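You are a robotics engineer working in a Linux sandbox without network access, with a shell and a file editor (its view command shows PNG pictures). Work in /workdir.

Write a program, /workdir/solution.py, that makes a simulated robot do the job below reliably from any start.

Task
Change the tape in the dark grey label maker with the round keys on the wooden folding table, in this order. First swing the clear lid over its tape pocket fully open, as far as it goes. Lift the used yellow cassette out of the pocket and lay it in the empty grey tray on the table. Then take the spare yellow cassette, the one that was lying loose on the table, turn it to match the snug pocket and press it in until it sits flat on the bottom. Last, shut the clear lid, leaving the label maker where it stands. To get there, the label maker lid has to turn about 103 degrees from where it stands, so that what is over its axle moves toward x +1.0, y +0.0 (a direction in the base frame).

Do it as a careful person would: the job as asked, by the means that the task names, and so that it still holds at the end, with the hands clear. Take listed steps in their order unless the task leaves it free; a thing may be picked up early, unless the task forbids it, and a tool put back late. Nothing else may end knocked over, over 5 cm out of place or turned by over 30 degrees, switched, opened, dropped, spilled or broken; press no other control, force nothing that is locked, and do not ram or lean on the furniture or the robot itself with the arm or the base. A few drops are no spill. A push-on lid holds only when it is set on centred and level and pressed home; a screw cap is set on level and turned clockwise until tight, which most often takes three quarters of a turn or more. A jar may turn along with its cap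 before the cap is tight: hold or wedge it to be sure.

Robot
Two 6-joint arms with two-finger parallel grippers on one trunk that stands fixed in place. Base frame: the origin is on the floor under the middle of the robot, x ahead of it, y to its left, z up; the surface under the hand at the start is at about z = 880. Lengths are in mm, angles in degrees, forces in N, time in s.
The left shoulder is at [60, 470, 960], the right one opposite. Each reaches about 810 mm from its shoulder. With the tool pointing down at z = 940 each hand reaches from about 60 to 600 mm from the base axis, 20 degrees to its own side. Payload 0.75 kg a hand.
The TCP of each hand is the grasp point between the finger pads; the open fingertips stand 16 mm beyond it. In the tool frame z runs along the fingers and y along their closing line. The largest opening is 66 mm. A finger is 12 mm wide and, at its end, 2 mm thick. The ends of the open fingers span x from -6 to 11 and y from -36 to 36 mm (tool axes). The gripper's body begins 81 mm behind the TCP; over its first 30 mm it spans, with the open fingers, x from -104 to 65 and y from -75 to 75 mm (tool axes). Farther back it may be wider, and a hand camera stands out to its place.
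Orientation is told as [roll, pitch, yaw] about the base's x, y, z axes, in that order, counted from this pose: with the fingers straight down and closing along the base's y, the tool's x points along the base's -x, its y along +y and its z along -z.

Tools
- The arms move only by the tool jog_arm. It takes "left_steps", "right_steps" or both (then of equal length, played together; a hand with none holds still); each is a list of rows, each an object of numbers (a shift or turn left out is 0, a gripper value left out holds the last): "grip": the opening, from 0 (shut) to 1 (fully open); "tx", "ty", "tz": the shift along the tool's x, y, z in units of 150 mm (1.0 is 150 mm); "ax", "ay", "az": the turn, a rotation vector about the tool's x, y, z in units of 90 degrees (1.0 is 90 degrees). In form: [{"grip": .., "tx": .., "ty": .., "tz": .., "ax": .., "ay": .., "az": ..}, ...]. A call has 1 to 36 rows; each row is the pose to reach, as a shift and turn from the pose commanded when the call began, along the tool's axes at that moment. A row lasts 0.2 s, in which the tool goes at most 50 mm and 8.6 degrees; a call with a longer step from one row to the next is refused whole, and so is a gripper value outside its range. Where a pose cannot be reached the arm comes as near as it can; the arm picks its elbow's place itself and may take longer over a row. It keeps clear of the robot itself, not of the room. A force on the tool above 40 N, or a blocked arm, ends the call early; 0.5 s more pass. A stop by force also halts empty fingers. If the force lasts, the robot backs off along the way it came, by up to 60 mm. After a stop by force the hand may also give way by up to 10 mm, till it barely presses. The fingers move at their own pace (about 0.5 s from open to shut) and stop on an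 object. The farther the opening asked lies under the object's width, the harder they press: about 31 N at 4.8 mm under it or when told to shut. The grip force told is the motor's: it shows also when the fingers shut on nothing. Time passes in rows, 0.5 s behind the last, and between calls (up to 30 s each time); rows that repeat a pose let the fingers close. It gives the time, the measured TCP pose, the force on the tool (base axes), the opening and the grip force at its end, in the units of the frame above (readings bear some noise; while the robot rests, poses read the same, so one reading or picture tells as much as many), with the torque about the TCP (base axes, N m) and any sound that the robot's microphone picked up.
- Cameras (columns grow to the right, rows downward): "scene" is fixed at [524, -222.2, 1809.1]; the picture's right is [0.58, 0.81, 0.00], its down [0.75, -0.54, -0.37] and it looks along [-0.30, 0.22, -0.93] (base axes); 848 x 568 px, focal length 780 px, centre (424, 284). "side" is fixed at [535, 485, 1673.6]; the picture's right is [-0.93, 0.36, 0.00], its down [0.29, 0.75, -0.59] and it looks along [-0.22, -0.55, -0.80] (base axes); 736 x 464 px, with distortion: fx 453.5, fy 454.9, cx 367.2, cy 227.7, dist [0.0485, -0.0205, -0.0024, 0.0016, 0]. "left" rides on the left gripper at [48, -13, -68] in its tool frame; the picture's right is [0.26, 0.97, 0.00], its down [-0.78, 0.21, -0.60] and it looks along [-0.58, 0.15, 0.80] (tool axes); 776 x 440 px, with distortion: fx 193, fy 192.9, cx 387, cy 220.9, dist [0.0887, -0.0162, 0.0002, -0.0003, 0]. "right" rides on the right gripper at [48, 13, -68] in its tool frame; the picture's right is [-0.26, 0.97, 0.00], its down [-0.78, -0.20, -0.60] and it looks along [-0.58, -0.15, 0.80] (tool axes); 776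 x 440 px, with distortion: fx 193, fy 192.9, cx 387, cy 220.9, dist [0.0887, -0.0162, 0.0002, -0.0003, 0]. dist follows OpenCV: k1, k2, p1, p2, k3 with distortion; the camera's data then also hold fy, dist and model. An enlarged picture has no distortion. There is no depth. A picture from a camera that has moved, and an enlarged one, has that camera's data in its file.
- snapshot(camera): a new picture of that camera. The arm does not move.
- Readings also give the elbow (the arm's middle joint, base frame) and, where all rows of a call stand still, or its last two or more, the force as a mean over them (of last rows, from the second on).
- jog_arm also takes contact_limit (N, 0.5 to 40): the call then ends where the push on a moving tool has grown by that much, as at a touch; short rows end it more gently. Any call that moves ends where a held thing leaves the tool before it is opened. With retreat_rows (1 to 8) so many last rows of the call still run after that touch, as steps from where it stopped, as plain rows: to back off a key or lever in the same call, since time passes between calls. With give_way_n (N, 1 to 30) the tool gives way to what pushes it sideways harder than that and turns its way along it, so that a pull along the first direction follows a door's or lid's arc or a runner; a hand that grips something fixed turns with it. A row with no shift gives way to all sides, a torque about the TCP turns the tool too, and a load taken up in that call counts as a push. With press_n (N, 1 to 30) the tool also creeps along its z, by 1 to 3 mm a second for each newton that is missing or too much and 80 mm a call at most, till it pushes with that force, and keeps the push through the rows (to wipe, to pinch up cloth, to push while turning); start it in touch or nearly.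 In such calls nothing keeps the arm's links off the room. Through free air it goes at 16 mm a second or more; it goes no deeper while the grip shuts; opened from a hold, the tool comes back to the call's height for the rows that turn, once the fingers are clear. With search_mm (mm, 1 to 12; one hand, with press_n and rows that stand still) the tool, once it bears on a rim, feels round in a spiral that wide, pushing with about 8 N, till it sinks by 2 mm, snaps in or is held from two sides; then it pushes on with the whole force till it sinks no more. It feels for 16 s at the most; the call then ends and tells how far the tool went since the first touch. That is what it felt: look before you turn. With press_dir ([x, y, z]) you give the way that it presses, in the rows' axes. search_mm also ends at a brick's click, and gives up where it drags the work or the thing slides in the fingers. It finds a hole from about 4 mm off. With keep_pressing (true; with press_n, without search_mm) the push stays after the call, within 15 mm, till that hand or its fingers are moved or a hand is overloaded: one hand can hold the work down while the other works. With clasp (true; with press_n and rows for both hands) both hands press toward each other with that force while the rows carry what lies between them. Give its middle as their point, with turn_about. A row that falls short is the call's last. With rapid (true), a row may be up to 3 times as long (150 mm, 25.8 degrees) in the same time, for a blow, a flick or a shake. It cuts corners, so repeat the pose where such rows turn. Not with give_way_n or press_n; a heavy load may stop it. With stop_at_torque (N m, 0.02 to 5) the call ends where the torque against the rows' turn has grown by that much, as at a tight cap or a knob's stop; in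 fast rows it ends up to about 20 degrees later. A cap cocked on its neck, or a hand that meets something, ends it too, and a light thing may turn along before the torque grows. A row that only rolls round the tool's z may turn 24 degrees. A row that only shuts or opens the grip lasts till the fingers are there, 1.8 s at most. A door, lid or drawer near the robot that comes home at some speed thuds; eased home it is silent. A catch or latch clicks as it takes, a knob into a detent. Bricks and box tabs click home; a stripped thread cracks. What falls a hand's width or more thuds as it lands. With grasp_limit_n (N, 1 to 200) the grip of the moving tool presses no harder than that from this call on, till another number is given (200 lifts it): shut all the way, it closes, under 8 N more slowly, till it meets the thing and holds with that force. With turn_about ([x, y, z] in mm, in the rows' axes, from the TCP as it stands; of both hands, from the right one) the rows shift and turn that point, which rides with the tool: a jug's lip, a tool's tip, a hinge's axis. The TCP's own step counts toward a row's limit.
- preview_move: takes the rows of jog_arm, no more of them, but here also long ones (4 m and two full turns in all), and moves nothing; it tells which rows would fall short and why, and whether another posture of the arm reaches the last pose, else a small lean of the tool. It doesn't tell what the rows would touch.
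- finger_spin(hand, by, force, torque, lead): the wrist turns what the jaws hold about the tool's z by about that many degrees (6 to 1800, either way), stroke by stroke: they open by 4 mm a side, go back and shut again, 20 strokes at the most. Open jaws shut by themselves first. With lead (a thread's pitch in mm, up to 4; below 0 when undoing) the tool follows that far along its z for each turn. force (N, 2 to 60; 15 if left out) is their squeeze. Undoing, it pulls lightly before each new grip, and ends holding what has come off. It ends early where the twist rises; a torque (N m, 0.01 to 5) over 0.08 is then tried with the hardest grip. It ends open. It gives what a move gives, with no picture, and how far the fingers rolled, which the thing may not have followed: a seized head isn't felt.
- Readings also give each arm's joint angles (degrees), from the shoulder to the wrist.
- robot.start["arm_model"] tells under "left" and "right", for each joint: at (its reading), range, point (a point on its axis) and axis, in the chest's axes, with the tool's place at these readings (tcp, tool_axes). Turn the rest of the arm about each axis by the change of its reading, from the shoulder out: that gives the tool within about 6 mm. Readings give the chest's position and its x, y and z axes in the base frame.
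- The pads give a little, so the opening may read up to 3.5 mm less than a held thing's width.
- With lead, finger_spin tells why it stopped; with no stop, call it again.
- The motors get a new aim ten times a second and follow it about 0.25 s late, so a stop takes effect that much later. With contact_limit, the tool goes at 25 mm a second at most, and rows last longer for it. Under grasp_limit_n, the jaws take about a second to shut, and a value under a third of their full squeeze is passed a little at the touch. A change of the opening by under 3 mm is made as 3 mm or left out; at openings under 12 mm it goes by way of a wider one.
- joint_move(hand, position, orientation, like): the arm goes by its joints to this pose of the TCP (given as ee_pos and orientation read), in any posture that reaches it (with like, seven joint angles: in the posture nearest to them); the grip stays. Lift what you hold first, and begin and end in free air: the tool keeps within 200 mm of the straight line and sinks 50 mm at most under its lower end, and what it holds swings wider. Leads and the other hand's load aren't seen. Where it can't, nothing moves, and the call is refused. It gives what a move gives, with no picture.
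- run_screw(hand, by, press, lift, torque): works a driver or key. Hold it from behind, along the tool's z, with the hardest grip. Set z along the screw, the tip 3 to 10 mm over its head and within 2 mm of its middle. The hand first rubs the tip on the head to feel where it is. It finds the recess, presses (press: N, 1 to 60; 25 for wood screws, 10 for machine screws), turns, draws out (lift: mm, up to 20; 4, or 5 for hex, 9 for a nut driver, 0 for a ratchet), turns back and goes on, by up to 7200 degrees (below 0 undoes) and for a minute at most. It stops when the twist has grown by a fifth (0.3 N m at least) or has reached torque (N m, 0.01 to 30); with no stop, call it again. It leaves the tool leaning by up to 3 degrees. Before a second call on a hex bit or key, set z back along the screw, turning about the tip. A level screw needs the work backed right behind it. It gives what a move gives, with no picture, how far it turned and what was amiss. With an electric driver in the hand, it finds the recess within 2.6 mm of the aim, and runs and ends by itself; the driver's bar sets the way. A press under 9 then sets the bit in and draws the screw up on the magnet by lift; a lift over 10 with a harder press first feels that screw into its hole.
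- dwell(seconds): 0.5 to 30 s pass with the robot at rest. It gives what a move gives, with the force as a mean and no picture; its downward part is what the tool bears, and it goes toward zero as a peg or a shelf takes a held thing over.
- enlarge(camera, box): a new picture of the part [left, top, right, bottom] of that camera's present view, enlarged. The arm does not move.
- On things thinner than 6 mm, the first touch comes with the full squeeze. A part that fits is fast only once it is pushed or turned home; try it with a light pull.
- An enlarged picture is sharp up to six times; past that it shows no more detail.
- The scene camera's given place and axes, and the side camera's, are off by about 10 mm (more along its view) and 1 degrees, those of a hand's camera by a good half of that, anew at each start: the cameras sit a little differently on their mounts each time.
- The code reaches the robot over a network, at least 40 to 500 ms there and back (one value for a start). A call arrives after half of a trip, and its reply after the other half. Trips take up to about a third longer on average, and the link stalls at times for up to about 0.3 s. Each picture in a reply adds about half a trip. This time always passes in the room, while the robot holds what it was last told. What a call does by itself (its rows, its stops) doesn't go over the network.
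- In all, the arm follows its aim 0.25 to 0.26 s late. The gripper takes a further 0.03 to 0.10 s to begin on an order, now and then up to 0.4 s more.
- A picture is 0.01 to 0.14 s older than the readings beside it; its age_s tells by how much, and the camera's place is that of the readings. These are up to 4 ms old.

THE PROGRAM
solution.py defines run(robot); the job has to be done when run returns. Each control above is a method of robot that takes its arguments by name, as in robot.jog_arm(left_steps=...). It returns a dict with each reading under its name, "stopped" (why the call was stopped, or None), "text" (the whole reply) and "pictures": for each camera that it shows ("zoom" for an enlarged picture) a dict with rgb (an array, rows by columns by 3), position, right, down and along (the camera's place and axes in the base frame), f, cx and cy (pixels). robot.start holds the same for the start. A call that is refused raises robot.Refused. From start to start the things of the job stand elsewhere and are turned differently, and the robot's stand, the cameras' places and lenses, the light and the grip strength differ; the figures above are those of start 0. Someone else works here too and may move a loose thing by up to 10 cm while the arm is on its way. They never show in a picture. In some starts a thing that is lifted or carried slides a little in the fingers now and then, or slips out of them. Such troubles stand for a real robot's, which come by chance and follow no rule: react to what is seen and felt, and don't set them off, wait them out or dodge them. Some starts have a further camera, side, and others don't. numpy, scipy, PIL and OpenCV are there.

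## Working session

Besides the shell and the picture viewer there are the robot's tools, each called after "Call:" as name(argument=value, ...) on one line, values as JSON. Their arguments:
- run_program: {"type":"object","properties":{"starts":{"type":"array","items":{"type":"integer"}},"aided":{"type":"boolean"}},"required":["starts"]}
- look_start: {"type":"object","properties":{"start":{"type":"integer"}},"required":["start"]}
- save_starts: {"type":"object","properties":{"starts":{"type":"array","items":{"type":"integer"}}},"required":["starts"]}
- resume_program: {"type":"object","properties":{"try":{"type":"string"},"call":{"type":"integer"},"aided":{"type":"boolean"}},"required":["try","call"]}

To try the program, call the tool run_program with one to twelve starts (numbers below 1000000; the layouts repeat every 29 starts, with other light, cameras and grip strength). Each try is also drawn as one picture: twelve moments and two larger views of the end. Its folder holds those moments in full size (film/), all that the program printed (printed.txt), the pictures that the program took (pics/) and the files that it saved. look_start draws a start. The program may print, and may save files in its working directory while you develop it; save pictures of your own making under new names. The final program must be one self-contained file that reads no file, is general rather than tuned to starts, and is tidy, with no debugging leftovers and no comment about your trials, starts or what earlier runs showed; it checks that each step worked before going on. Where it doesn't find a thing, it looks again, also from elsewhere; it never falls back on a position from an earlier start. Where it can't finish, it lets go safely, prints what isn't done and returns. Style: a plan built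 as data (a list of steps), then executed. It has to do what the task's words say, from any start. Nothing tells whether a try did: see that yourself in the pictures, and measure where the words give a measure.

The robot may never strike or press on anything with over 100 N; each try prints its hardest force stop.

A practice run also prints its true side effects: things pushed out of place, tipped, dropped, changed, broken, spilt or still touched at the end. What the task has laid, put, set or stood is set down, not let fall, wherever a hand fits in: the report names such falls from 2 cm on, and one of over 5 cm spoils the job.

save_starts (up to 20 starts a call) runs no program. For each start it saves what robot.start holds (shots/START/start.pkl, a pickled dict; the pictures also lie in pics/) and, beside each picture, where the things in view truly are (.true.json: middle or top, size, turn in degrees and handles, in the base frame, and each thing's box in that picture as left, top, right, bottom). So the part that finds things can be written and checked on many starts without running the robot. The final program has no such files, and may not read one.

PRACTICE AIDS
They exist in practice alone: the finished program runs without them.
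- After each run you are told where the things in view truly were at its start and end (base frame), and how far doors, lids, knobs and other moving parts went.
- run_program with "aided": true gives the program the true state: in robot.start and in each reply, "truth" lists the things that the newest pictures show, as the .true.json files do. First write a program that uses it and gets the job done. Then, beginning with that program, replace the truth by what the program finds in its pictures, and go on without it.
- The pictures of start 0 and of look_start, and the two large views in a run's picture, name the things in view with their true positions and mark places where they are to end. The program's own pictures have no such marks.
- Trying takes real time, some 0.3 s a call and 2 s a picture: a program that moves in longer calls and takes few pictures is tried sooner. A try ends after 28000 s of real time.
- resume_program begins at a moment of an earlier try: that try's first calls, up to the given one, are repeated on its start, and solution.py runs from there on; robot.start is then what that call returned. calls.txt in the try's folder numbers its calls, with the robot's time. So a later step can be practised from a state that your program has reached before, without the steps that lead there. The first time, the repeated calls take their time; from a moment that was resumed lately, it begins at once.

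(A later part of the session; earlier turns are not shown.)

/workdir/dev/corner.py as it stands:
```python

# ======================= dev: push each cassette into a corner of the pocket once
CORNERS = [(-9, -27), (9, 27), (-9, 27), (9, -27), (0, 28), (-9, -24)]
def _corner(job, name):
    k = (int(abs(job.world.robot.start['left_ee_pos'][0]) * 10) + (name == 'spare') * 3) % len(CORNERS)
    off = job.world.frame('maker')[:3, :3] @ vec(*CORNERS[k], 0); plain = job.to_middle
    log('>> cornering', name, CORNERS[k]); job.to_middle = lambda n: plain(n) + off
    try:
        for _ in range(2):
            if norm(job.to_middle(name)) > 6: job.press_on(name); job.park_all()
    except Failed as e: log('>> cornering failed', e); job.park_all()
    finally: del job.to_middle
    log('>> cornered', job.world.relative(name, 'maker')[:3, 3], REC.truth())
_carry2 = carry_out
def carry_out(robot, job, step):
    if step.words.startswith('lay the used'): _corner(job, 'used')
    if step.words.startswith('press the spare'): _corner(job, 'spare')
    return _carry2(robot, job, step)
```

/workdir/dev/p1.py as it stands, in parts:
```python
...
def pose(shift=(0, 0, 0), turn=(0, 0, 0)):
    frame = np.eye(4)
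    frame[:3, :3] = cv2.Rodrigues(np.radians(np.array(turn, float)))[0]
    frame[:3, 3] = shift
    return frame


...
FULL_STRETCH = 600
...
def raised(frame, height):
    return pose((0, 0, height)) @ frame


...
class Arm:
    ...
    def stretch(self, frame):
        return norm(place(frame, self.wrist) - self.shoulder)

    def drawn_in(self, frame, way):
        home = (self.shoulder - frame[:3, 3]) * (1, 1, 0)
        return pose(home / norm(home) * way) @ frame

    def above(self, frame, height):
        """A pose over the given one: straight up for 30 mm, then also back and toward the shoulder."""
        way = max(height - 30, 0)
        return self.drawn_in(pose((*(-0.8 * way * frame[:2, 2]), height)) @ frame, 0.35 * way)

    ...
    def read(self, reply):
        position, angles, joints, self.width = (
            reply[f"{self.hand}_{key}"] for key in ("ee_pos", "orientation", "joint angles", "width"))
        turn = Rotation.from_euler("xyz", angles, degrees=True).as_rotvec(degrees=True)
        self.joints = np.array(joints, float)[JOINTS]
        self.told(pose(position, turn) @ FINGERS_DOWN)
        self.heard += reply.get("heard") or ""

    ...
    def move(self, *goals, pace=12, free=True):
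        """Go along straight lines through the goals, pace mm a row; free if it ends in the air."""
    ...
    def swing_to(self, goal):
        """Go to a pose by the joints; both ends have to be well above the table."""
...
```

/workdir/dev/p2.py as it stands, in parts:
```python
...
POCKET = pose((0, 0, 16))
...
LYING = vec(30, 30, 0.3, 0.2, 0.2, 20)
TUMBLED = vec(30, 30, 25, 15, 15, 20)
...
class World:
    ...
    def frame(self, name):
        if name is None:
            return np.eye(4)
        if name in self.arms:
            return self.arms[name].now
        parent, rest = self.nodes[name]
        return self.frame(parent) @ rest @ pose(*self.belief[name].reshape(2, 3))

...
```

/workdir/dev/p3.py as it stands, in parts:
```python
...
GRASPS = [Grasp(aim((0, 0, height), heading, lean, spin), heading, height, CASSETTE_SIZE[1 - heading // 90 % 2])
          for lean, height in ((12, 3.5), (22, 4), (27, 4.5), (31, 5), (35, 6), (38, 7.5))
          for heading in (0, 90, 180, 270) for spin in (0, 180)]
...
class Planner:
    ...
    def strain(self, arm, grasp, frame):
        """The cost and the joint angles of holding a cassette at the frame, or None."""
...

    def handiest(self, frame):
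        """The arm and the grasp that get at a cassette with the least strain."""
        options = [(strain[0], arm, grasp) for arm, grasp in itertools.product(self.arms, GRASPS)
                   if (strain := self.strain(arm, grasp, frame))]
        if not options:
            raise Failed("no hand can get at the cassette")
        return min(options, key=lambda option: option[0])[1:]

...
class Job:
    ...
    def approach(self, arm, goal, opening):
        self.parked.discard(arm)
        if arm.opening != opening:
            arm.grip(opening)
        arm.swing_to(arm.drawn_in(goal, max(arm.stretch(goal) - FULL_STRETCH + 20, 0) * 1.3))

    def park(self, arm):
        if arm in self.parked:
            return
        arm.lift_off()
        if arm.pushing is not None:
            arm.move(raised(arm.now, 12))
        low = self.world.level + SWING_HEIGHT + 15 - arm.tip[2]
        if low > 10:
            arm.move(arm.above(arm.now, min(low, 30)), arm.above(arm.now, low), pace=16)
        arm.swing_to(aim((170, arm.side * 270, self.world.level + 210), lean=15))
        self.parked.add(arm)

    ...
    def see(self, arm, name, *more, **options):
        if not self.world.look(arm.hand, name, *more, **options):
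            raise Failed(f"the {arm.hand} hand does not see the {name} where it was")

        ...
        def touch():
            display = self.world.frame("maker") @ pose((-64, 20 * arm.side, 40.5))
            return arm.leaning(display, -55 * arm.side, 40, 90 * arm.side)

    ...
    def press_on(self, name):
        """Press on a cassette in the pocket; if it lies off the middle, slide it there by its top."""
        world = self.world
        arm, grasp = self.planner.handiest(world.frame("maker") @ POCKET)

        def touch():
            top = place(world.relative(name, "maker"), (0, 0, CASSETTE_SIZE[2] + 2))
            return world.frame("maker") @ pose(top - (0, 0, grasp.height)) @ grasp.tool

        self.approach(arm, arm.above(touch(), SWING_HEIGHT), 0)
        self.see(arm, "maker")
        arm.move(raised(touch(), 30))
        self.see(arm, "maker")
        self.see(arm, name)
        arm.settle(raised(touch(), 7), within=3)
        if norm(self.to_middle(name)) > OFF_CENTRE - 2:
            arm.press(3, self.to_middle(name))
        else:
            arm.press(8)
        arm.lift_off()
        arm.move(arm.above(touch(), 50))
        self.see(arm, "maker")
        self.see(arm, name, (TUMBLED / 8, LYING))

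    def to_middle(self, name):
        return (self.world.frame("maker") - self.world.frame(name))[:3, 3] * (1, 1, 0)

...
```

```bash
cd /workdir/dev && python3 - <<'E'
import re
p=open('p1.py').read()
p=p.replace('''    def above(self, frame, height):
''','''    def in_reach(self, frame, spare=0):
        return self.drawn_in(frame, 1.3 * max(self.stretch(frame) + spare - FULL_STRETCH, 0))

    def above(self, frame, height):
''')
open('p1.py','w').write(p)
p=open('p3.py').read()
def rep(a,b):
    global p
    assert p.count(a)==1,(a,p.count(a)); p=p.replace(a,b)
rep('''        arm.swing_to(arm.drawn_in(goal, max(arm.stretch(goal) - FULL_STRETCH + 20, 0) * 1.3))
''','''        arm.swing_to(arm.in_reach(goal, 20))
''')
rep('''            arm.move(raised(arm.now, 12))
''','''            arm.move(arm.in_reach(raised(arm.now, 12)))
''')
rep('''            arm.move(arm.above(arm.now, min(low, 30)), arm.above(arm.now, low), pace=16)
''','''            arm.move(*(arm.in_reach(arm.above(arm.now, height)) for height in (min(low, 30), low)), pace=16)
''')
rep('''    def handiest(self, frame):
        """The arm and the grasp that get at a cassette with the least strain."""
        options = [(strain[0], arm, grasp) for arm, grasp in itertools.product(self.arms, GRASPS)
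                   if (strain := self.strain(arm, grasp, frame))]
''','''    def handiest(self, frame, shift):
        """The arm and the grasp that get at a cassette with the least strain, and reach that much farther."""
        options = [(strain[0] + max(arm.stretch(pose(shift) @ frame @ grasp.tool) + 15 - FULL_STRETCH, 0), arm, grasp)
                   for arm, grasp in itertools.product(self.arms, GRASPS) if (strain := self.strain(arm, grasp, frame))]
''')
rep('''        arm, grasp = self.planner.handiest(world.frame("maker") @ POCKET)
''','''        arm, grasp = self.planner.handiest(world.frame("maker") @ POCKET, -self.to_middle(name))
''')
rep('''        arm.move(raised(touch(), 30))
        self.see(arm, "maker")
        self.see(arm, name)
''','''        arm.move(arm.in_reach(raised(touch(), 30)))
        self.see(arm, "maker")
        self.see(arm, name, (LYING,))
''')
rep('''        arm.move(arm.above(touch(), 50))
        self.see(arm, "maker")
        self.see(arm, name, (TUMBLED / 8, LYING))
''','''        arm.move(arm.in_reach(arm.above(arm.now, 40)))
        self.see(arm, "maker")
        self.see(arm, name, (LYING + TUMBLED / 8, LYING))
''')
open('p3.py','w').write(p)
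E
awk 'length>120{print FILENAME": "FNR}' p1.py p2.py p3.py; grep -n "press r\|press l\|lift_off\|move" ../runs/021_start25/log.txt 2>/dev/null | head -3; sed -n '204,236p' ../runs/022_start27/log.txt | cut -c1-180
```

```text
== press the spare cassette flat
200 swing_to l [-65.1   5.4 146. ] e[-3.6  0.3 -9.8] w0.0 F[-11.  22.  -9.]  
201   obs left maker OK 0.73 [458.2   3.3 879.8] -0.6 t0.3 
202 move l [ -5.6 -22.   69.1] e[ 0.9 -0.8  2.8] w0.0 F[-16.  25.  -4.]  
203   obs left maker OK 0.67,0.26,0.67,0.10,0.12,0.06,0.67 [458.3   3.  879.7] -0.6 t0.3 
204   obs left spare OK 0.95 [451.7 -19.  896.1] 0.1 t0.6 
205 move l [-11.  -20.4  45. ] e[-4.3  1.7  1.6] w0.0 F[ 17. -29.   1.]  
206 move l [ -7.3 -22.3  43.2] e[-0.7 -0.3 -0.1] w0.0 F[-14.  24.  -3.]  
207 press l [-1.5 -4.4 36.9]  w0.0 F[ 11. -22.   9.]  | lid 105 bay [461,0,896] -90 t0 U[298,-276,893] -119 t0 S[457,-7,905] 90 t0
208 lift_off l [ 1.5 -2.  56.3]  w0.0 F[-16.  23.  -5.]  | lid 105 bay [461,0,896] -90 t0 U[298,-276,893] -119 t0 S[457,-5,905] 90 t0
209 move l [-19.1 -16.8  81.4] e[ 0.2 -0.3 -4.9] w0.0 F[-13.  27.  -7.]  
210   obs left maker OK 0.71 [458.2   3.2 879.7] -0.7 t0.3 
211   obs left spare OK 0.35,1.00 [451.2  -8.2 897.3] -1.5 t0.9 
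212 move l [-37.7 -19.5 129.5] e[ 1.  -1.8 -5.2] w0.0 F[ 16. -28.   6.]  
213 swing_to l [-291.3  259.9  205. ] e[ 1.7 -3.2 -3. ] w0.0 F[ 4. -9.  6.]  
214   obs scene maker OK 0.67,0.67,0.67,0.67,0.26,0.35,0.17 [457.8   2.5 879.7] -0.4 t0.3 
215   obs scene spare OK 0.74 [454.1  -2.4 896.8] -0.4 t0.1 
216 swing_to l [-63.7  21.7 147.8] e[-3.6  1.4 -9. ] w0.0 F[-12.  20.  -7.]  
217   obs left maker OK 0.75 [457.8   2.4 879.7] -0.5 t0.3 
218 move l [-3.4 -3.5 70.8] e[0.5 1.3 3.7] w0.0 F[-15.  22.  -5.]  
219   obs left maker OK 0.74 [457.4   2.9 879.8] -0.6 t0.3 
220   obs left spare OK 0.99 [453.8  -2.2 896.8] -0.5 t0.1 
221 move l [-5.5 -1.6 39.1] e[-1.7  3.4 -5. ] w0.0 F[ 2. -5.  6.]  
222 move l [-2.5 -6.4 46.5] e[ 1.2 -1.5  2.4] w0.0 F[-9. 13. -5.]  
223 move l [-3.4 -5.3 41.1] e[ 0.3 -0.3 -3. ] w0.0 F[  7. -12.   4.]  
224 move l [-3.2 -5.6 42.4] e[ 0.5 -0.6 -1.7] w0.0 F[-12.  20.  -4.]  
225 press l [-2.4 -6.7 37.3]  w0.0 F[ 10. -22.  11.]  | lid 105 bay [461,0,896] -90 t0 U[298,-276,893] -119 t0 S[458,-5,905] 90 t0
226 lift_off l [-0.6 -3.1 50.8]  w0.0 F[-15.  22.  -5.]  | lid 105 bay [461,0,896] -90 t0 U[298,-276,893] -119 t0 S[458,-4,905] 90 t0
227 move l [-16.   -1.6  98.4] e[ 0.6 -2.1 11.4] w0.0 F[ 4. -4. -5.]  
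228   obs left maker OK 0.74 [457.4   2.8 879.8] -0.5 t0.3 
229   obs left spare OK 0.99 [454.4  -1.6 896.9] -0.6 t0.3 
230 move l [-22.   -1.3 135.7] e[-0.9 -0.7  1. ] w0.0 F[ 1.  0. -7.]  
231 swing_to l [-288.2  262.1  204.7] e[ 2.4 -3.  -3.4] w0.0 F[ 4. -9.  5.]  
```

```bash
cd /workdir/dev && cat pics.py; python3 pics.py ../runs/022_start27 3 520 147 149 204 211 229 144 2>&1 | head; python3 - <<'E'
import json,glob
for t in json.load(open(glob.glob('/workdir/shots/0/pics/*scene*.true.json')[0]))['things']:
    if 'tape' in t['name'] or 'label' in t['name']: print(t)
E
```

```text
import sys,pickle,cv2,numpy as np
from vis import sheet
C=pickle.load(open(sys.argv[1]+'/calls.pkl','rb'))
P=[(i,k['camera'],r['pictures']['zoom']['rgb']) for i,(n,k,r) in enumerate(C) if n=='enlarge' and not isinstance(r,str)]
if len(sys.argv)<3: print([(i,c) for i,c,_ in P]); sys.exit()
ims=[]
for i,c,im in P:
    if str(i) in sys.argv[4:]:
        im=im.copy(); cv2.putText(im,f'{i} {c}',(5,25),0,.9,(255,0,0),2); ims.append(im)
sheet(ims,int(sys.argv[2]),int(sys.argv[3]))
{'name': 'label maker lid', 'centre': [458.0, 100.0, 925.0], 'handles': [[432.0, 100.0, 945.0]], 'moves': 'turns', 'axis': [0.0, 1.0, 0.0], 'pivot': [502.0, 100.0, 925.0], 'now': -0.0, 'shut_open': [0.0, 105.0], 'box': [558, 316, 688, 435]}
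{'name': 'label tape cassette', 'centre': [460.0, 100.0, 905.0], 'size': [60.0, 44.0, 18.0], 'yaw': -90.0, 'tilt': 0, 'foot_top_z': [896.0, 914.0], 'box': [589, 349, 650, 406]}
{'name': 'spare tape cassette', 'centre': [398.0, 282.0, 889.0], 'size': [60.0, 44.0, 18.0], 'yaw': -17.0, 'tilt': 0, 'foot_top_z': [880.0, 898.0], 'box': [665, 235, 717, 288]}
{'name': 'label maker tape bay', 'top': [460.0, 100.0, 896.0], 'size': [120.0, 64.0], 'yaw': -90.0}
{'name': 'label maker power key', 'centre': [322.0, 135.0, 923.0], 'handles': [[322.0, 135.0, 926.0]], 'moves': 'slides', 'axis': [0.0, 0.0, -1.0], 'now': -0.0, 'shut_open': [0.0, 4.0], 'box': [560, 261, 578, 278]}
{'name': 'label maker socks key', 'centre': [357.0, 140.0, 923.0], 'handles': [[357.0, 140.0, 926.0]], 'moves': 'slides', 'axis': [0.0, 0.0, -1.0], 'now': -0.0, 'shut_open': [0.0, 4.0], 'box': [581, 279, 601, 298]}
{'name': 'label maker towels key', 'centre': [357.0, 100.0, 923.0], 'handles': [[357.0, 100.0, 926.0]], 'moves': 'slides', 'axis': [0.0, 0.0, -1.0], 'now': -0.0, 'shut_open': [0.0, 4.0], 'box': [556, 298, 576, 316]}
{'name': 'label maker print key', 'centre': [322.0, 65.0, 923.0], 'handles': [[322.0, 65.0, 926.0]], 'moves': 'slides', 'axis': [0.0, 0.0, -1.0], 'now': -0.0, 'shut_open': [0.0, 4.0]}
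{'name': 'label maker sheets key', 'centre': [357.0, 60.0, 923.0], 'handles': [[357.0, 60.0, 926.0]], 'moves': 'slides', 'axis': [0.0, 0.0, -1.0], 'now': -0.0, 'shut_open': [0.0, 4.0], 'box': [531, 316, 551, 335]}
{'name': 'label maker', 'centre': [400.0, 60.0, 900.0], 'size': [220.0, 200.0, 40.0], 'yaw': -90.0, 'tilt': 0, 'foot_top_z': [880.0, 920.0], 'box': [449, 247, 688, 441]}
{'name': 'label maker cord', 'centre': [610.0, 112.0, 890.0], 'corners': [[640.0, 202.0, 898.0], [504.0, 140.0, 889.0], [614.0, 62.0, 886.0], [659.0, 84.0, 889.0]], 'top_z': 899.0, 'box': [663, 390, 790, 532]}
{'name': 'label maker plug', 'centre': [640.0, 225.0, 894.0], 'size': [28.0, 44.0, 28.0], 'yaw': 0.0, 'tilt': 0, 'foot_top_z': [880.0, 908.0], 'box': [783, 418, 824, 453]}
```

View /tmp/a.png

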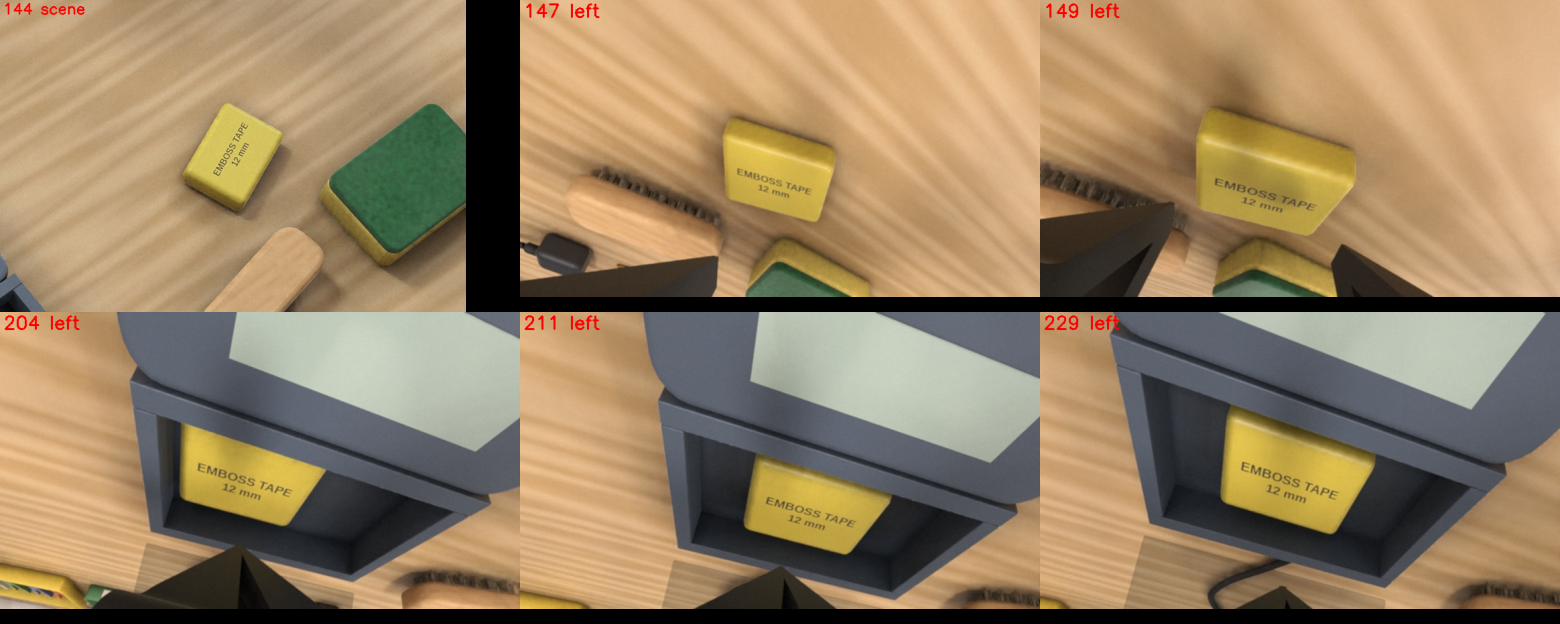

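```bash
cd /workdir/dev && cat p1.py p2.py p3.py harness.py corner.py > ../solution.py && python3 -m py_compile ../solution.py
```

```text
(no output)
```

Call:
run_program(starts=[16,26,9], aided=true)

```text
start 16: the program ran to its end; ended at 405 s after 244 calls; force stops 1, the hardest at 40 N; side effects: none; picture: runs/023_start16/film.png
truly, at the start (base frame, mm): label maker lid middle [508.0, 0.0, 925.0], turned to -0.0 degrees (shut 0.0, open 105.0); label tape cassette middle [510.0, 0.0, 905.0], turned -90.0 degrees; odds and ends tray middle [414.0, -286.0, 895.0], turned -88.0 degrees; spare tape cassette middle [357.0, 153.0, 889.0], turned 148.0 degrees; label maker tape bay top [510.0, 0.0, 896.0], turned -90.0 degrees; label maker power key middle [372.0, 35.0, 923.0], slid to -0.0 (shut 0.0, open 4.0); label maker print key middle [372.0, -35.0, 923.0], slid to -0.0 (shut 0.0, open 4.0); label maker socks key middle [407.0, 40.0, 923.0], slid to -0.0 (shut 0.0, open 4.0); label maker sheets key middle [407.0, -40.0, 923.0], slid to -0.0 (shut 0.0, open 4.0); label maker towels key middle [407.0, 0.0, 923.0], slid to -0.0 (shut 0.0, open 4.0); label maker middle [450.0, -40.0, 900.0], turned -90.0 degrees; stain brush middle [570.0, 190.0, 897.0], turned -80.0 degrees; sponge middle [570.0, 320.0, 896.0]
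truly, at the end (base frame, mm): label maker lid middle [508.0, 0.0, 925.0], turned to -0.0 degrees (shut 0.0, open 105.0); label tape cassette middle [414.0, -285.0, 893.0], turned -118.0 degrees; odds and ends tray middle [414.0, -286.0, 895.0], turned -88.0 degrees; spare tape cassette middle [513.0, 5.0, 905.0], turned 89.0 degrees; label maker tape bay top [510.0, 1.0, 896.0], turned -90.0 degrees; label maker power key middle [373.0, 36.0, 923.0], slid to -0.0 (shut 0.0, open 4.0); label maker print key middle [372.0, -34.0, 923.0], slid to -0.0 (shut 0.0, open 4.0); label maker socks key middle [408.0, 41.0, 923.0], slid to -0.0 (shut 0.0, open 4.0); label maker sheets key middle [407.0, -39.0, 923.0], slid to -0.0 (shut 0.0, open 4.0); yellow dishcloth middle [393.0, -502.0, 881.0], its own corners [[299.0, -408.0, 881.0], [286.0, -576.0, 881.0], [482.0, -592.0, 883.0], [496.0, -425.0, 881.0]], 100% lying open; label maker towels key middle [407.0, 1.0, 923.0], slid to -0.0 (shut 0.0, open 4.0); label maker middle [450.0, -39.0, 900.0], turned -90.0 degrees
truly, parts that move: label maker lid turns from 0 (shut) to 105 (open) degrees: -0 at the start, -0 to 105 on the way, -0 at the end; label maker power key slides from 0 (shut) to 4 (open) mm: -0 at the start, -0 to -0 on the way, -0 at the end; label maker print key slides from 0 (shut) to 4 (open) mm: -0 at the start, -0 to -0 on the way, -0 at the end; label maker socks key slides from 0 (shut) to 4 (open) mm: -0 at the start, -0 to -0 on the way, -0 at the end; label maker sheets key slides from 0 (shut) to 4 (open) mm: -0 at the start, -0 to -0 on the way, -0 at the end; label maker towels key slides from 0 (shut) to 4 (open) mm: -0 at the start, -0 to -0 on the way, -0 at the end; kitchen scale tare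 button slides from 0 (shut) to 2 (open) mm: -0 at the start, -0 to -0 on the way, -0 at the end; clothes peg leg turns from 0 (shut) to 22 (open) degrees: -0 at the start, -0 to -0 on the way, -0 at the end
swing the lid fully open: not done yet
The tape is changed and the lid is shut.

start 26: the program ran to its end; ended at 126 s after 106 calls; force stops 0; side effects: none; picture: runs/023_start26/film.png
truly, at the start (base frame, mm): label maker lid middle [508.0, 50.0, 925.0], turned to -0.0 degrees (shut 0.0, open 105.0); label tape cassette middle [510.0, 50.0, 905.0], turned -90.0 degrees; odds and ends tray middle [407.0, -178.0, 895.0], turned 3.0 degrees; spare tape cassette middle [383.0, 232.0, 889.0], turned 81.0 degrees; label maker tape bay top [510.0, 50.0, 896.0], turned -90.0 degrees; label maker power key middle [372.0, 85.0, 923.0], slid to -0.0 (shut 0.0, open 4.0); label maker socks key middle [407.0, 90.0, 923.0], slid to -0.0 (shut 0.0, open 4.0); label maker print key middle [372.0, 15.0, 923.0], slid to -0.0 (shut 0.0, open 4.0); label maker towels key middle [407.0, 50.0, 923.0], slid to -0.0 (shut 0.0, open 4.0); label maker sheets key middle [407.0, 10.0, 923.0], slid to -0.0 (shut 0.0, open 4.0); label maker middle [450.0, 10.0, 900.0], turned -90.0 degrees; stain brush middle [570.0, 240.0, 897.0], turned -80.0 degrees; sponge middle [570.0, 370.0, 896.0]; label maker cord middle [660.0, 62.0, 890.0]; yellow dishcloth middle [393.0, -452.0, 881.0], its own corners [[299.0, -358.0, 881.0], [286.0, -526.0, 881.0], [482.0, -542.0, 883.0], [496.0, -375.0, 881.0]], 100% lying open; label maker plug middle [690.0, 175.0, 894.0], turned 0.0 degrees
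truly, at the end (base frame, mm): label maker lid middle [563.0, 48.0, 968.0], turned to 105.0 degrees (shut 0.0, open 105.0); label tape cassette middle [501.0, 27.0, 905.0], turned -90.0 degrees; odds and ends tray middle [407.0, -178.0, 895.0], turned 3.0 degrees; spare tape cassette middle [383.0, 232.0, 889.0], turned 81.0 degrees; label maker tape bay top [510.0, 49.0, 896.0], turned -91.0 degrees; label maker power key middle [372.0, 86.0, 923.0], slid to -0.0 (shut 0.0, open 4.0); label maker socks key middle [407.0, 90.0, 923.0], slid to -0.0 (shut 0.0, open 4.0); yellow dishcloth middle [393.0, -452.0, 881.0], its own corners [[299.0, -358.0, 881.0], [286.0, -526.0, 881.0], [482.0, -542.0, 883.0], [496.0, -375.0, 881.0]], 100% lying open; label maker towels key middle [407.0, 50.0, 923.0], slid to -0.0 (shut 0.0, open 4.0); label maker print key middle [371.0, 16.0, 923.0], slid to -0.0 (shut 0.0, open 4.0); label maker sheets key middle [406.0, 10.0, 923.0], slid to -0.0 (shut 0.0, open 4.0); label maker middle [449.0, 10.0, 900.0], turned -91.0 degrees
truly, parts that move: label maker lid turns from 0 (shut) to 105 (open) degrees: -0 at the start, -0 to 105 on the way, 105 at the end; label maker power key slides from 0 (shut) to 4 (open) mm: -0 at the start, -0 to -0 on the way, -0 at the end; label maker socks key slides from 0 (shut) to 4 (open) mm: -0 at the start, -0 to -0 on the way, -0 at the end; label maker print key slides from 0 (shut) to 4 (open) mm: -0 at the start, -0 to -0 on the way, -0 at the end; label maker towels key slides from 0 (shut) to 4 (open) mm: -0 at the start, -0 to -0 on the way, -0 at the end; label maker sheets key slides from 0 (shut) to 4 (open) mm: -0 at the start, -0 to -0 on the way, -0 at the end; kitchen scale tare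 button slides from 0 (shut) to 2 (open) mm: -0 at the start, -0 to -0 on the way, -0 at the end
lay the used cassette in the tray: no hand can take the cassette there
lay the used cassette in the tray: not done yet
lay the used cassette in the tray: no hand can take the cassette there
lay the used cassette in the tray: not done yet
lay the used cassette in the tray: no hand can take the cassette there
lay the used cassette in the tray: not done yet
lay the used cassette in the tray: no hand can take the cassette there
lay the used cassette in the tray: not done yet
lay the used cassette in the tray: no hand can take the cassette there
lay the used cassette in the tray: not done yet
Not done: lay the used cassette in the tray; put the spare cassette in the pocket; press the spare cassette flat; shut the lid; see that the used cassette still lies in the tray

start 9: the program ran to its end; ended at 338 s after 229 calls; force stops 0; side effects: none; picture: runs/023_start9/film.png
truly, at the start (base frame, mm): label maker lid middle [458.0, -50.0, 925.0], turned to -0.0 degrees (shut 0.0, open 105.0); label tape cassette middle [460.0, -50.0, 905.0], turned -90.0 degrees; odds and ends tray middle [326.0, -333.0, 895.0], turned 82.0 degrees; spare tape cassette middle [412.0, 154.0, 889.0], turned -120.0 degrees; label maker tape bay top [460.0, -50.0, 896.0], turned -90.0 degrees; label maker print key middle [322.0, -85.0, 923.0], slid to -0.0 (shut 0.0, open 4.0); label maker sheets key middle [357.0, -90.0, 923.0], slid to -0.0 (shut 0.0, open 4.0); label maker power key middle [322.0, -15.0, 923.0], slid to -0.0 (shut 0.0, open 4.0); label maker socks key middle [357.0, -10.0, 923.0], slid to -0.0 (shut 0.0, open 4.0); label maker towels key middle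 [357.0, -50.0, 923.0], slid to -0.0 (shut 0.0, open 4.0); label maker middle [400.0, -90.0, 900.0], turned -90.0 degrees; stain brush middle [520.0, 140.0, 897.0], turned -80.0 degrees; sponge middle [520.0, 270.0, 896.0]; label maker cord middle [610.0, -38.0, 890.0]; label maker plug middle [640.0, 75.0, 894.0], turned 0.0 degrees; brass door key middle [635.0, 145.0, 881.0], turned -70.0 degrees
truly, at the end (base frame, mm): label maker lid middle [459.0, -49.0, 925.0], turned to -0.0 degrees (shut 0.0, open 105.0); label tape cassette middle [325.0, -334.0, 893.0], turned -158.0 degrees; odds and ends tray middle [324.0, -334.0, 895.0], turned 82.0 degrees; spare tape cassette middle [463.0, -52.0, 905.0], turned -88.0 degrees; label maker tape bay top [461.0, -49.0, 896.0], turned -89.0 degrees; label maker print key middle [324.0, -86.0, 923.0], slid to -0.0 (shut 0.0, open 4.0); label maker sheets key middle [359.0, -91.0, 923.0], slid to -0.0 (shut 0.0, open 4.0); label maker towels key middle [358.0, -51.0, 923.0], slid to -0.0 (shut 0.0, open 4.0); label maker power key middle [323.0, -16.0, 923.0], slid to -0.0 (shut 0.0, open 4.0); label maker socks key middle [358.0, -11.0, 923.0], slid to -0.0 (shut 0.0, open 4.0); label maker middle [402.0, -90.0, 900.0], turned -89.0 degrees; yellow dishcloth middle [343.0, -552.0, 881.0], its own corners [[249.0, -458.0, 881.0], [236.0, -626.0, 881.0], [432.0, -642.0, 883.0], [446.0, -475.0, 881.0]], 100% lying open; sponge middle [520.0, 270.0, 896.0]; stain brush middle [520.0, 140.0, 897.0], turned -80.0 degrees; sock drawer middle [447.0, -280.0, 750.0], slid to -0.0 (shut 0.0, open 336.0)
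truly, parts that move: label maker lid turns from 0 (shut) to 105 (open) degrees: -0 at the start, -0 to 105 on the way, -0 at the end; label maker print key slides from 0 (shut) to 4 (open) mm: -0 at the start, -0 to -0 on the way, -0 at the end; label maker sheets key slides from 0 (shut) to 4 (open) mm: -0 at the start, -0 to -0 on the way, -0 at the end; label maker power key slides from 0 (shut) to 4 (open) mm: -0 at the start, -0 to -0 on the way, -0 at the end; label maker socks key slides from 0 (shut) to 4 (open) mm: -0 at the start, -0 to -0 on the way, -0 at the end; label maker towels key slides from 0 (shut) to 4 (open) mm: -0 at the start, -0 to -0 on the way, -0 at the end; kitchen scale tare button slides from 0 (shut) to 2 (open) mm: -0 at the start, -0 to -0 on the way, -0 at the end; sock drawer slides from 0 (shut) to 336 (open) mm: -0 at the start, -0 to -0 on the way, -0 at the end
The tape is changed and the lid is shut.
```

```bash
cd /workdir/dev && sed -n '/>> cornering/,$p' ../runs/023_start26/log.txt | cut -c1-190 | head -60
```

```text
>> cornering used (-9, -27)
58 swing_to l [-63.7  23.5 146.7] e[-4.   1.6 -9.1] w0.0 F[-13.  16.  -7.]  
59   obs left maker OK 0.75 [515.1  43.  882.3] -1.2 t0.3 
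60 move l [-0.6  0.7 64.1] e[-0.5  0.7 -1.9] w0.0 F[-15.  17.  -3.]  
61   obs left maker OK 0.74 [515.4  42.7 882.1] -1.1 t0.3 
62   obs left used OK 0.99 [515.7  42.8 898.1] -1.4 t0.3 
63 move l [-0.9 -0.3 40.5] e[-1.  -0.5 -2.5] w0.0 F[ 4. -5.  6.]  
64 press l [ -3.8 -18.1  35.7]  w0.0 F[-12.  21.   7.]  | lid 105 bay [510,49,896] -91 t0 U[505,31,905] -90 t0 S[383,232,889] 81 t0
66 lift_off l [ -7.1 -27.7  55.2]  w0.0 F[-20.  25.  -6.]  | lid 105 bay [510,49,896] -91 t0 U[501,27,905] -90 t0 S[383,232,889] 81 t0
67 move l [-13.9 -26.   92.6] e[-0.1 -0.7 -2.6] w0.0 F[-19.  23.  -8.]  
68   obs left maker OK 0.73 [515.7  42.3 882.2] -1.1 t0.3 
69   obs left used OK 0.00,1.00 [507.   21.3 898.2] -0.4 t0.7 
70 move l [-28.5 -13.9 142.7] e[-0.2  0.5  7.9] w0.0 F[-0.  1. -9.]  
71 swing_to l [-348.9  216.8  205.2] e[ 1.8 -4.  -3.6] w0.0 F[  5. -10.   6.]  
>> cornered [ -8.4 -21.2  16. ] | lid 105 bay [510,49,896] -91 t0 U[501,27,905] -90 t0 S[383,232,889] 81 t0
== lay the used cassette in the tray
72   obs scene tray OK 0.70,0.70,0.70,0.70,0.70,0.70,0.70 [ 411.9 -183.3  882.1] -87.2 t0.2 
73   obs scene used OK 0.71 [506.4  21.7 902.3] -0.2 t1.9 
74   obs scene tray OK 0.69,0.69,0.69,0.69,0.69,0.69,0.69 [ 412.4 -184.   882.1] -87.2 t0.2 
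75   obs scene used OK 0.78 [506.5  21.8 903.7] 0.0 t2.8 
76 !! first_leg Failed('no hand can take the cassette there')
77   obs scene tray OK 0.69,0.69,0.69,0.69,0.69,0.69,0.69 [ 412.4 -184.2  882.2] -87.2 t0.2 
78   obs scene used OK 0.79 [506.7  21.7 904.6] 0.0 t3.5 
79   obs scene tray OK 0.68,0.68,0.68,0.68,0.68,0.68,0.68 [ 412.5 -184.3  882.2] -87.2 t0.2 
80   obs scene used OK 0.79 [506.8  21.7 905. ] 0.0 t4.0 
81   obs scene tray OK 0.69,0.69,0.69,0.69,0.69,0.69,0.69 [ 412.5 -184.4  882.2] -87.2 t0.2 
82   obs scene used OK 0.80 [506.9  21.6 905.4] 0.0 t4.3 
83 !! first_leg Failed('no hand can take the cassette there')
84   obs scene tray OK 0.69,0.69,0.69,0.69,0.69,0.69,0.69 [ 412.5 -184.5  882.2] -87.1 t0.2 
85   obs scene used OK 0.80 [507.   21.6 905.8] 0.0 t4.6 
86   obs scene tray OK 0.71 [ 412.6 -184.6  882.3] -87.2 t0.2 
87   obs scene used OK 0.81 [507.1  21.5 906.1] 0.0 t4.9 
88   obs scene tray OK 0.69,0.69,0.69,0.69,0.69,0.69,0.69 [ 412.7 -184.7  882.3] -87.1 t0.2 
89   obs scene used OK 0.84 [507.2  21.4 906.3] 0.0 t5.1 
90 !! first_leg Failed('no hand can take the cassette there')
91   obs scene tray OK 0.69,0.69,0.69,0.69,0.69,0.69,0.69 [ 412.7 -184.8  882.3] -87.1 t0.2 
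92   obs scene used OK 0.86 [507.4  21.3 906.6] 0.0 t5.3 
93   obs scene tray OK 0.70,0.70,0.70,0.70,0.70,0.70,0.70 [ 412.8 -184.9  882.4] -87.1 t0.3 
94   obs scene used OK 0.88 [507.5  21.2 906.8] 0.1 t5.5 
95   obs scene tray OK 0.70,0.70,0.70,0.70,0.70,0.70,0.70 [ 412.9 -185.   882.4] -87.1 t0.3 
96   obs scene used OK 0.87 [507.6  21.1 907. ] 0.1 t5.6 
97 !! first_leg Failed('no hand can take the cassette there')
98   obs scene tray OK 0.69,0.69,0.69,0.69,0.69,0.69,0.69 [ 413.  -185.1  882.4] -87.1 t0.3 
99   obs scene used OK 0.87 [507.7  21.  907.2] 0.1 t5.8 
100   obs scene tray OK 0.70,0.70,0.70,0.70,0.70,0.70,0.70 [ 413.  -185.2  882.4] -87.1 t0.3 
101   obs scene used OK 0.88 [507.8  20.9 907.4] 0.1 t5.9 
102   obs scene tray OK 0.70,0.70,0.70,0.70,0.70,0.70,0.70 [ 413.1 -185.3  882.5] -87.1 t0.3 
103   obs scene used OK 0.88 [507.8  20.8 907.6] 0.1 t6.1 
104 !! first_leg Failed('no hand can take the cassette there')
105   obs scene tray OK 0.70,0.70,0.70,0.70,0.70,0.70,0.70 [ 413.2 -185.4  882.5] -87.1 t0.3 
106   obs scene used OK 0.87 [507.9  20.7 907.8] 0.1 t6.2 
```

```bash
cd /workdir/dev && sed -n '/== swing/,/>> cornering/p' ../runs/023_start16/log.txt | cut -c1-190 | head -80
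```

```text
== swing the lid fully open
19   obs scene maker OK 0.65,0.65,0.65,0.65,0.65,0.65,0.66 [510.7   5.4 879.5] 0.1 t0.1 
20 grip r [-342.  -273.6  203.8]  w0.0 F[-0. -1. -3.]  
21 swing_to r [-104.9  -70.5  131.3] e[-3.9 -2.5 -9. ] w0.0 F[-11. -10.  -3.]  
22   obs right maker OK 0.76 [508.8   3.8 879.6] 0.3 t0.1 
23 move r [-65.1 -19.3  64.7] e[-1.   0.7 -0.8] w0.0 F[-11. -13.   0.]  
24   obs right maker OK 0.73 [508.5   3.5 879.7] 0.3 t0.1 
25 move r [-65.8 -20.6  42.8] e[-1.8 -0.6 -1.7] w0.0 F[3. 2. 7.]  
26 move r [-63.1 -20.3  44. ] e[ 0.9 -0.3 -0.5] w0.0 F[-11. -11.  -0.]  
27 press r [-60.9 -19.   41.1]  w0.0 F[ 7.  6. 22.]  | lid -0 bay [510,1,896] -90 t0 U[510,1,905] -90 t0 S[357,153,889] 148 t0
28 grip l [-337.5  267.5  205.4]  w31.8 F[ 0. -1. -0.] other[ 5.  4. 21.]  
29 swing_to l [-37.   31.9 143.8] e[ -4.6   1.5 -11.3] w31.8 F[-16.  12.  -4.] other[ 4.  3. 20.]  
30   obs left maker OK 0.71 [511.    1.4 880.2] -0.3 t0.1 
31 move l [-31.1  20.7  79.7] e[-0.4  0.9 -4.9] w31.8 F[ 5. -2.  6.] other[ 3.  3. 20.]  
32   obs left maker OK 0.70 [511.4   1.1 880.2] -0.3 t0.1 
33 move l [-25.9  -5.2  61. ] e[ 1.4 -0.3  0.9] w31.8 F[-16.  15.  -1.] other[ 3.  2. 18.]  
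34 move l [-26.8  -4.9  60.9] e[0.5 0.  0.8] w31.8 F[ 21. -15.   0.] other[ 2.  2. 19.]  
35 grip l [-26.4  -4.4  60.7]  w7.2 F[ 6. -5. -1.] other[ 2.  2. 18.]  | lid 0 bay [510,1,896] -90 t0 U[510,1,905] -90 t0 S[357,153,889] 148 t0
36 move l [-28.   -2.9  60.9] e[-0.7  2.1 -8.2] w7.2 F[ -6.   3. -10.] other[ 2.  2. 19.]  | lid 0.1 bay [509,3,896] -89 t0 U[509,3,905] -89 t0 S[357,153,889] 148 t0
37 move l [-29.9  -0.9  61.2] e[ -2.6   4.  -16.9] w7.2 F[-14.   9. -15.] other[ 1.  4. 18.]  | lid 0.2 bay [507,5,896] -89 t0 U[507,5,905] -89 t0 S[357,153,889] 148 t0
38 move l [-24.3  -0.7  76.1] e[  3.1   4.3 -11.1] w7.2 F[  1.   2. -13.] other[ 1.  3. 18.]  | lid 12.2 bay [507,5,896] -89 t0 U[507,5,905] -89 t0 S[357,153,889] 148 t0
39 move l [-17.4  -3.5  82.9] e[-2.7  1.5 -2. ] w7.2 F[-25.  20.  -3.] other[ 2.  1. 18.]  | lid 18.4 bay [509,2,896] -90 t0 U[509,2,905] -90 t0 S[357,153,889] 148 t0
40 move l [-6.7 -3.8 95.8] e[-2.5  1.1  0. ] w7.2 F[-26.  19.  -4.] other[ 3.  2. 18.]  | lid 31.4 bay [509,2,896] -90 t0 U[509,2,905] -90 t0 S[357,153,889] 148 t0
41 move l [  5.7  -4.1 105.9] e[-2.8  0.8  1.6] w7.2 F[-26.  18.  -4.] other[ 1.  2. 17.]  | lid 43.6 bay [509,2,896] -90 t0 U[509,2,905] -90 t0 S[357,153,889] 148 t0
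42 move l [ 21.4  -3.9 112.5] e[-1.1  1.   2.4] w7.4 F[-27.  21.  -5.] other[ 2.  0. 18.]  | lid 57.4 bay [509,2,896] -90 t0 U[509,2,905] -90 t0 S[357,153,889] 148 t0
44 move l [ 19.9  -3.1 112.5] e[-1.5  0.8  0. ] w7.2 F[-15.  10.  -8.] other[5. 6. 3.]  | lid 56.7 bay [509,2,896] -89 t0 U[509,2,905] -89 t0 S[357,153,889] 148 t0
45 grip l [ 22.3  -3.1 119.9]  w18.2 F[-19.  12.  -7.] other[5. 4. 2.]  | lid 56.8 bay [509,2,896] -89 t0 U[509,2,905] -89 t0 S[357,153,889] 148 t0
46 move l [ 18.8  18.7 160.9] e[-0.3  0.6 20.1] w18.2 F[ 26. -17.   5.] other[5. 4. 2.]  
47 move l [ 17.3  93.6 172.5] e[-1.2 -0.1  6.5] w18.2 F[ 22. -12.   4.] other[4. 4. 1.]  
48 grip l [ 16.3  95.2 171.7]  w0.0 F[ 8. -4. -3.] other[3. 3. 1.]  
49 move l [-19.3  49.9 110.3] e[-0.3 -0.1 14.9] w0.0 F[-16.  13.  -2.] other[2. 2. 2.]  | lid 56.7 bay [509,2,896] -89 t0 U[509,2,905] -89 t0 S[357,153,889] 148 t0
50 move l [ 58.1  49.3 125. ] e[ 0.2 -0.7  6.5] w0.0 F[-28.  14.  -8.] other[-2. -3. -1.]  | lid 55.8 bay [509,2,896] -89 t0 U[509,2,905] -89 t0 S[357,153,889] 148 t0
51 move l [ 35.8 105.1 125.1] e[-1.5  0.1  1.2] w0.0 F[ 24. -10.   2.] other[-2. -2. -2.]  
52 swing_to l [-342.2  262.9  205.4] e[ 0.9 -4.3 -3.8] w0.0 F[  4. -10.   6.] other[-2. -2.  0.]  
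54 lift_off r [-57.8 -13.   64.8]  w0.0 F[-2. -2. -9.]  
55 move r [-78.8 -41.5 130.2] e[ 0.8 -0.1 -4.4] w0.0 F[12. 14.  0.]  
56 swing_to r [-339.4 -269.   204. ] e[ 1.3  3.8 -4.8] w0.0 F[4. 9. 6.]  
57   obs scene maker OK 0.71 [511.4   2.7 880.2] 0.4 t0.2 
58   lid scene 55.716216305504766 | lid 55.8 bay [509,2,896] -89 t0 U[509,2,905] -89 t0 S[357,153,889] 148 t0
59   obs scene maker OK 0.70 [511.4   2.6 880.2] 0.4 t0.2 
60   obs scene maker OK 0.70 [511.4   2.5 880.2] 0.4 t0.2 
61   lid scene 55.64866214054296 | lid 55.8 bay [509,2,896] -89 t0 U[509,2,905] -89 t0 S[357,153,889] 148 t0
62 swing_to r [-105.3  -70.7  131.6] e[-4.1 -2.9 -8.7] w0.0 F[-10. -10.  -2.]  
63   obs right maker OK 0.73 [511.5   2.7 880.3] 0.4 t0.2 
64 move r [-65.3 -20.9  65.6] e[-1.2 -0.8  0.1] w0.0 F[-10. -11.   0.]  
65   obs right maker OK 0.76 [511.3   2.6 880.3] 0.5 t0.2 
66 move r [-65.  -18.9  43.7] e[-1.   1.1 -0.8] w0.0 F[2. 2. 7.]  
67 press r [-64.6 -18.3  41.1]  w0.0 F[ 5.  4. 27.]  | lid 55.8 bay [510,3,896] -89 t0 U[510,3,905] -89 t0 S[357,153,889] 148 t0
68 swing_to l [-25.6 101.1 122.8] e[ -4.5   1.1 -10. ] w0.0 F[-16.   8.  -3.] other[ 4.  3. 26.]  
69   obs left maker OK 0.66,0.66,0.66,0.66,0.32,0.10,0.14 [510.9   3.2 880.3] 0.5 t0.2 
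70 move l [-22.7  50.   83.3] e[-1.8 -0.  -9.5] w0.0 F[-16.  13.  -2.] other[ 4.  3. 24.]  | lid 55.7 bay [510,3,896] -89 t0 U[510,3,905] -89 t0 S[357,153,889] 148 t0
71 move l [ 55.4  45.4 114.4] e[-6.2 -4.7 -3.1] w0.0 F[-34.  16.  -6.] other[ 4.  3. 21.]  | lid 105 bay [512,1,896] -91 t0 U[512,1,905] -91 t0 S[357,153,889] 148 t0
72 move l [ 37.2 104.6 111.7] e[ -0.   -0.5 -12.2] w0.0 F[ 22. -11.   2.] other[ 2.  1. 23.]  
73 move l [ 36.7 105.7 130. ] e[-0.5  1.1 -5.1] w0.0 F[-2.  0. -9.] other[ 2.  0. 22.]  
74 swing_to l [-338.4  265.9  205.5] e[ 0.6 -3.6 -3.9] w0.0 F[  4. -10.   7.] other[ 2.  1. 22.]  
77 lift_off r [-62.9 -17.5  53.1]  w0.0 F[-11. -12.  -4.]  | lid 105 bay [511,0,896] -91 t0 U[511,0,905] -91 t0 S[357,153,889] 148 t0
78 move r [-91.2 -54.1 141.3] e[-1.5 -1.5  6.8] w0.0 F[12. 15.  1.]  
79 swing_to r [-342.7 -266.6  204.2] e[ 1.1  3.9 -4.1] w0.0 F[ 4. 11.  5.]  
80   obs scene maker OK 0.69,0.69,0.69,0.69,0.30,0.36,0.18 [511.9   0.  879.9] -0.6 t0.2 
81   lid scene 104.6821952939181 | lid 105 bay [511,0,896] -91 t0 U[511,0,905] -91 t0 S[357,153,889] 148 t0
>> cornering used (-9, -24)
```

```bash
cd /workdir/dev && python3 - <<'E' | cut -c1-400 | head -30
import pickle,glob
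for f in sorted(glob.glob('../runs/0[12]*/calls.pkl')):
    try: C=pickle.load(open(f,'rb'))
    except Exception as e: continue
    for i,(n,k,r) in enumerate(C):
        if not isinstance(r,str) and r.get('stopped'):
            print(f,i,n,len(k.get('left_steps') or k.get('right_steps') or []),r['stopped'])
C=pickle.load(open('../runs/023_start16/calls.pkl','rb'))
print(C[43][2]['text'][:900])
E
```

```text
../runs/010_start1/calls.pkl 28 jog_arm 9 stopped in row 9 (right hand): the force on the tool passed its limit at 40 N (the readings are from after the stop); the commanded pose is now the measured one
../runs/010_start1/calls.pkl 38 jog_arm 9 stopped in row 9 (right hand): the force on the tool passed its limit at 42 N (the readings are from after the stop); the commanded pose is now the measured one
../runs/010_start1/calls.pkl 48 jog_arm 9 stopped in row 8 (right hand): the force on the tool passed its limit at 42 N (the readings are from after the stop); the commanded pose is now the measured one
../runs/023_start16/calls.pkl 43 jog_arm 2 stopped in row 2 (left hand): the force on the tool passed its limit at 40 N (the readings are from after the stop); the commanded pose is now the measured one
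clock: 64.5
left_ee_pos: [528.8, 11.9, 1001.0]
left_orientation: [-12.0, 43.5, 79.6]
left_ft_force: [-2.9, 2.0, -1.3]
left_moment: [-0.05, -0.02, 0.0]
left_width: 7.2
left_finger_force: 27.3
left_joint angles: [35.2, 44.7, 0.0, 43.1, 35.8, 63.6, 111.5]
left_elbow: [266.9, 324.2, 1131.0]
right_ee_pos: [442.7, -27.3, 932.7]
right_orientation: [44.1, -1.6, -34.0]
right_ft_force: [6.9, 5.6, 1.4]
right_moment: [-0.26, 0.32, 0.08]
right_width: 0.0
right_finger_force: 6.3
right_joint angles: [47.5, 24.3, 0.0, 91.9, 14.0, 20.4, 69.6]
right_elbow: [180.0, -338.8, 1209.1]
left joints allow a turn about the tool's z of: [280.0, -60.0]
chest position: [0.0, -0.0, 960.1]
chest axes: [[1.0, 0.0, 0.0], [0.0, 1.0, 0.0], [0.0, 0.0, 1.0]]
stops so far: 1, the hardest at 40 N
stopped in row 2 (left hand): the force on the tool passed its limit at 40 N (the readings are from after the stop); the commanded p
```

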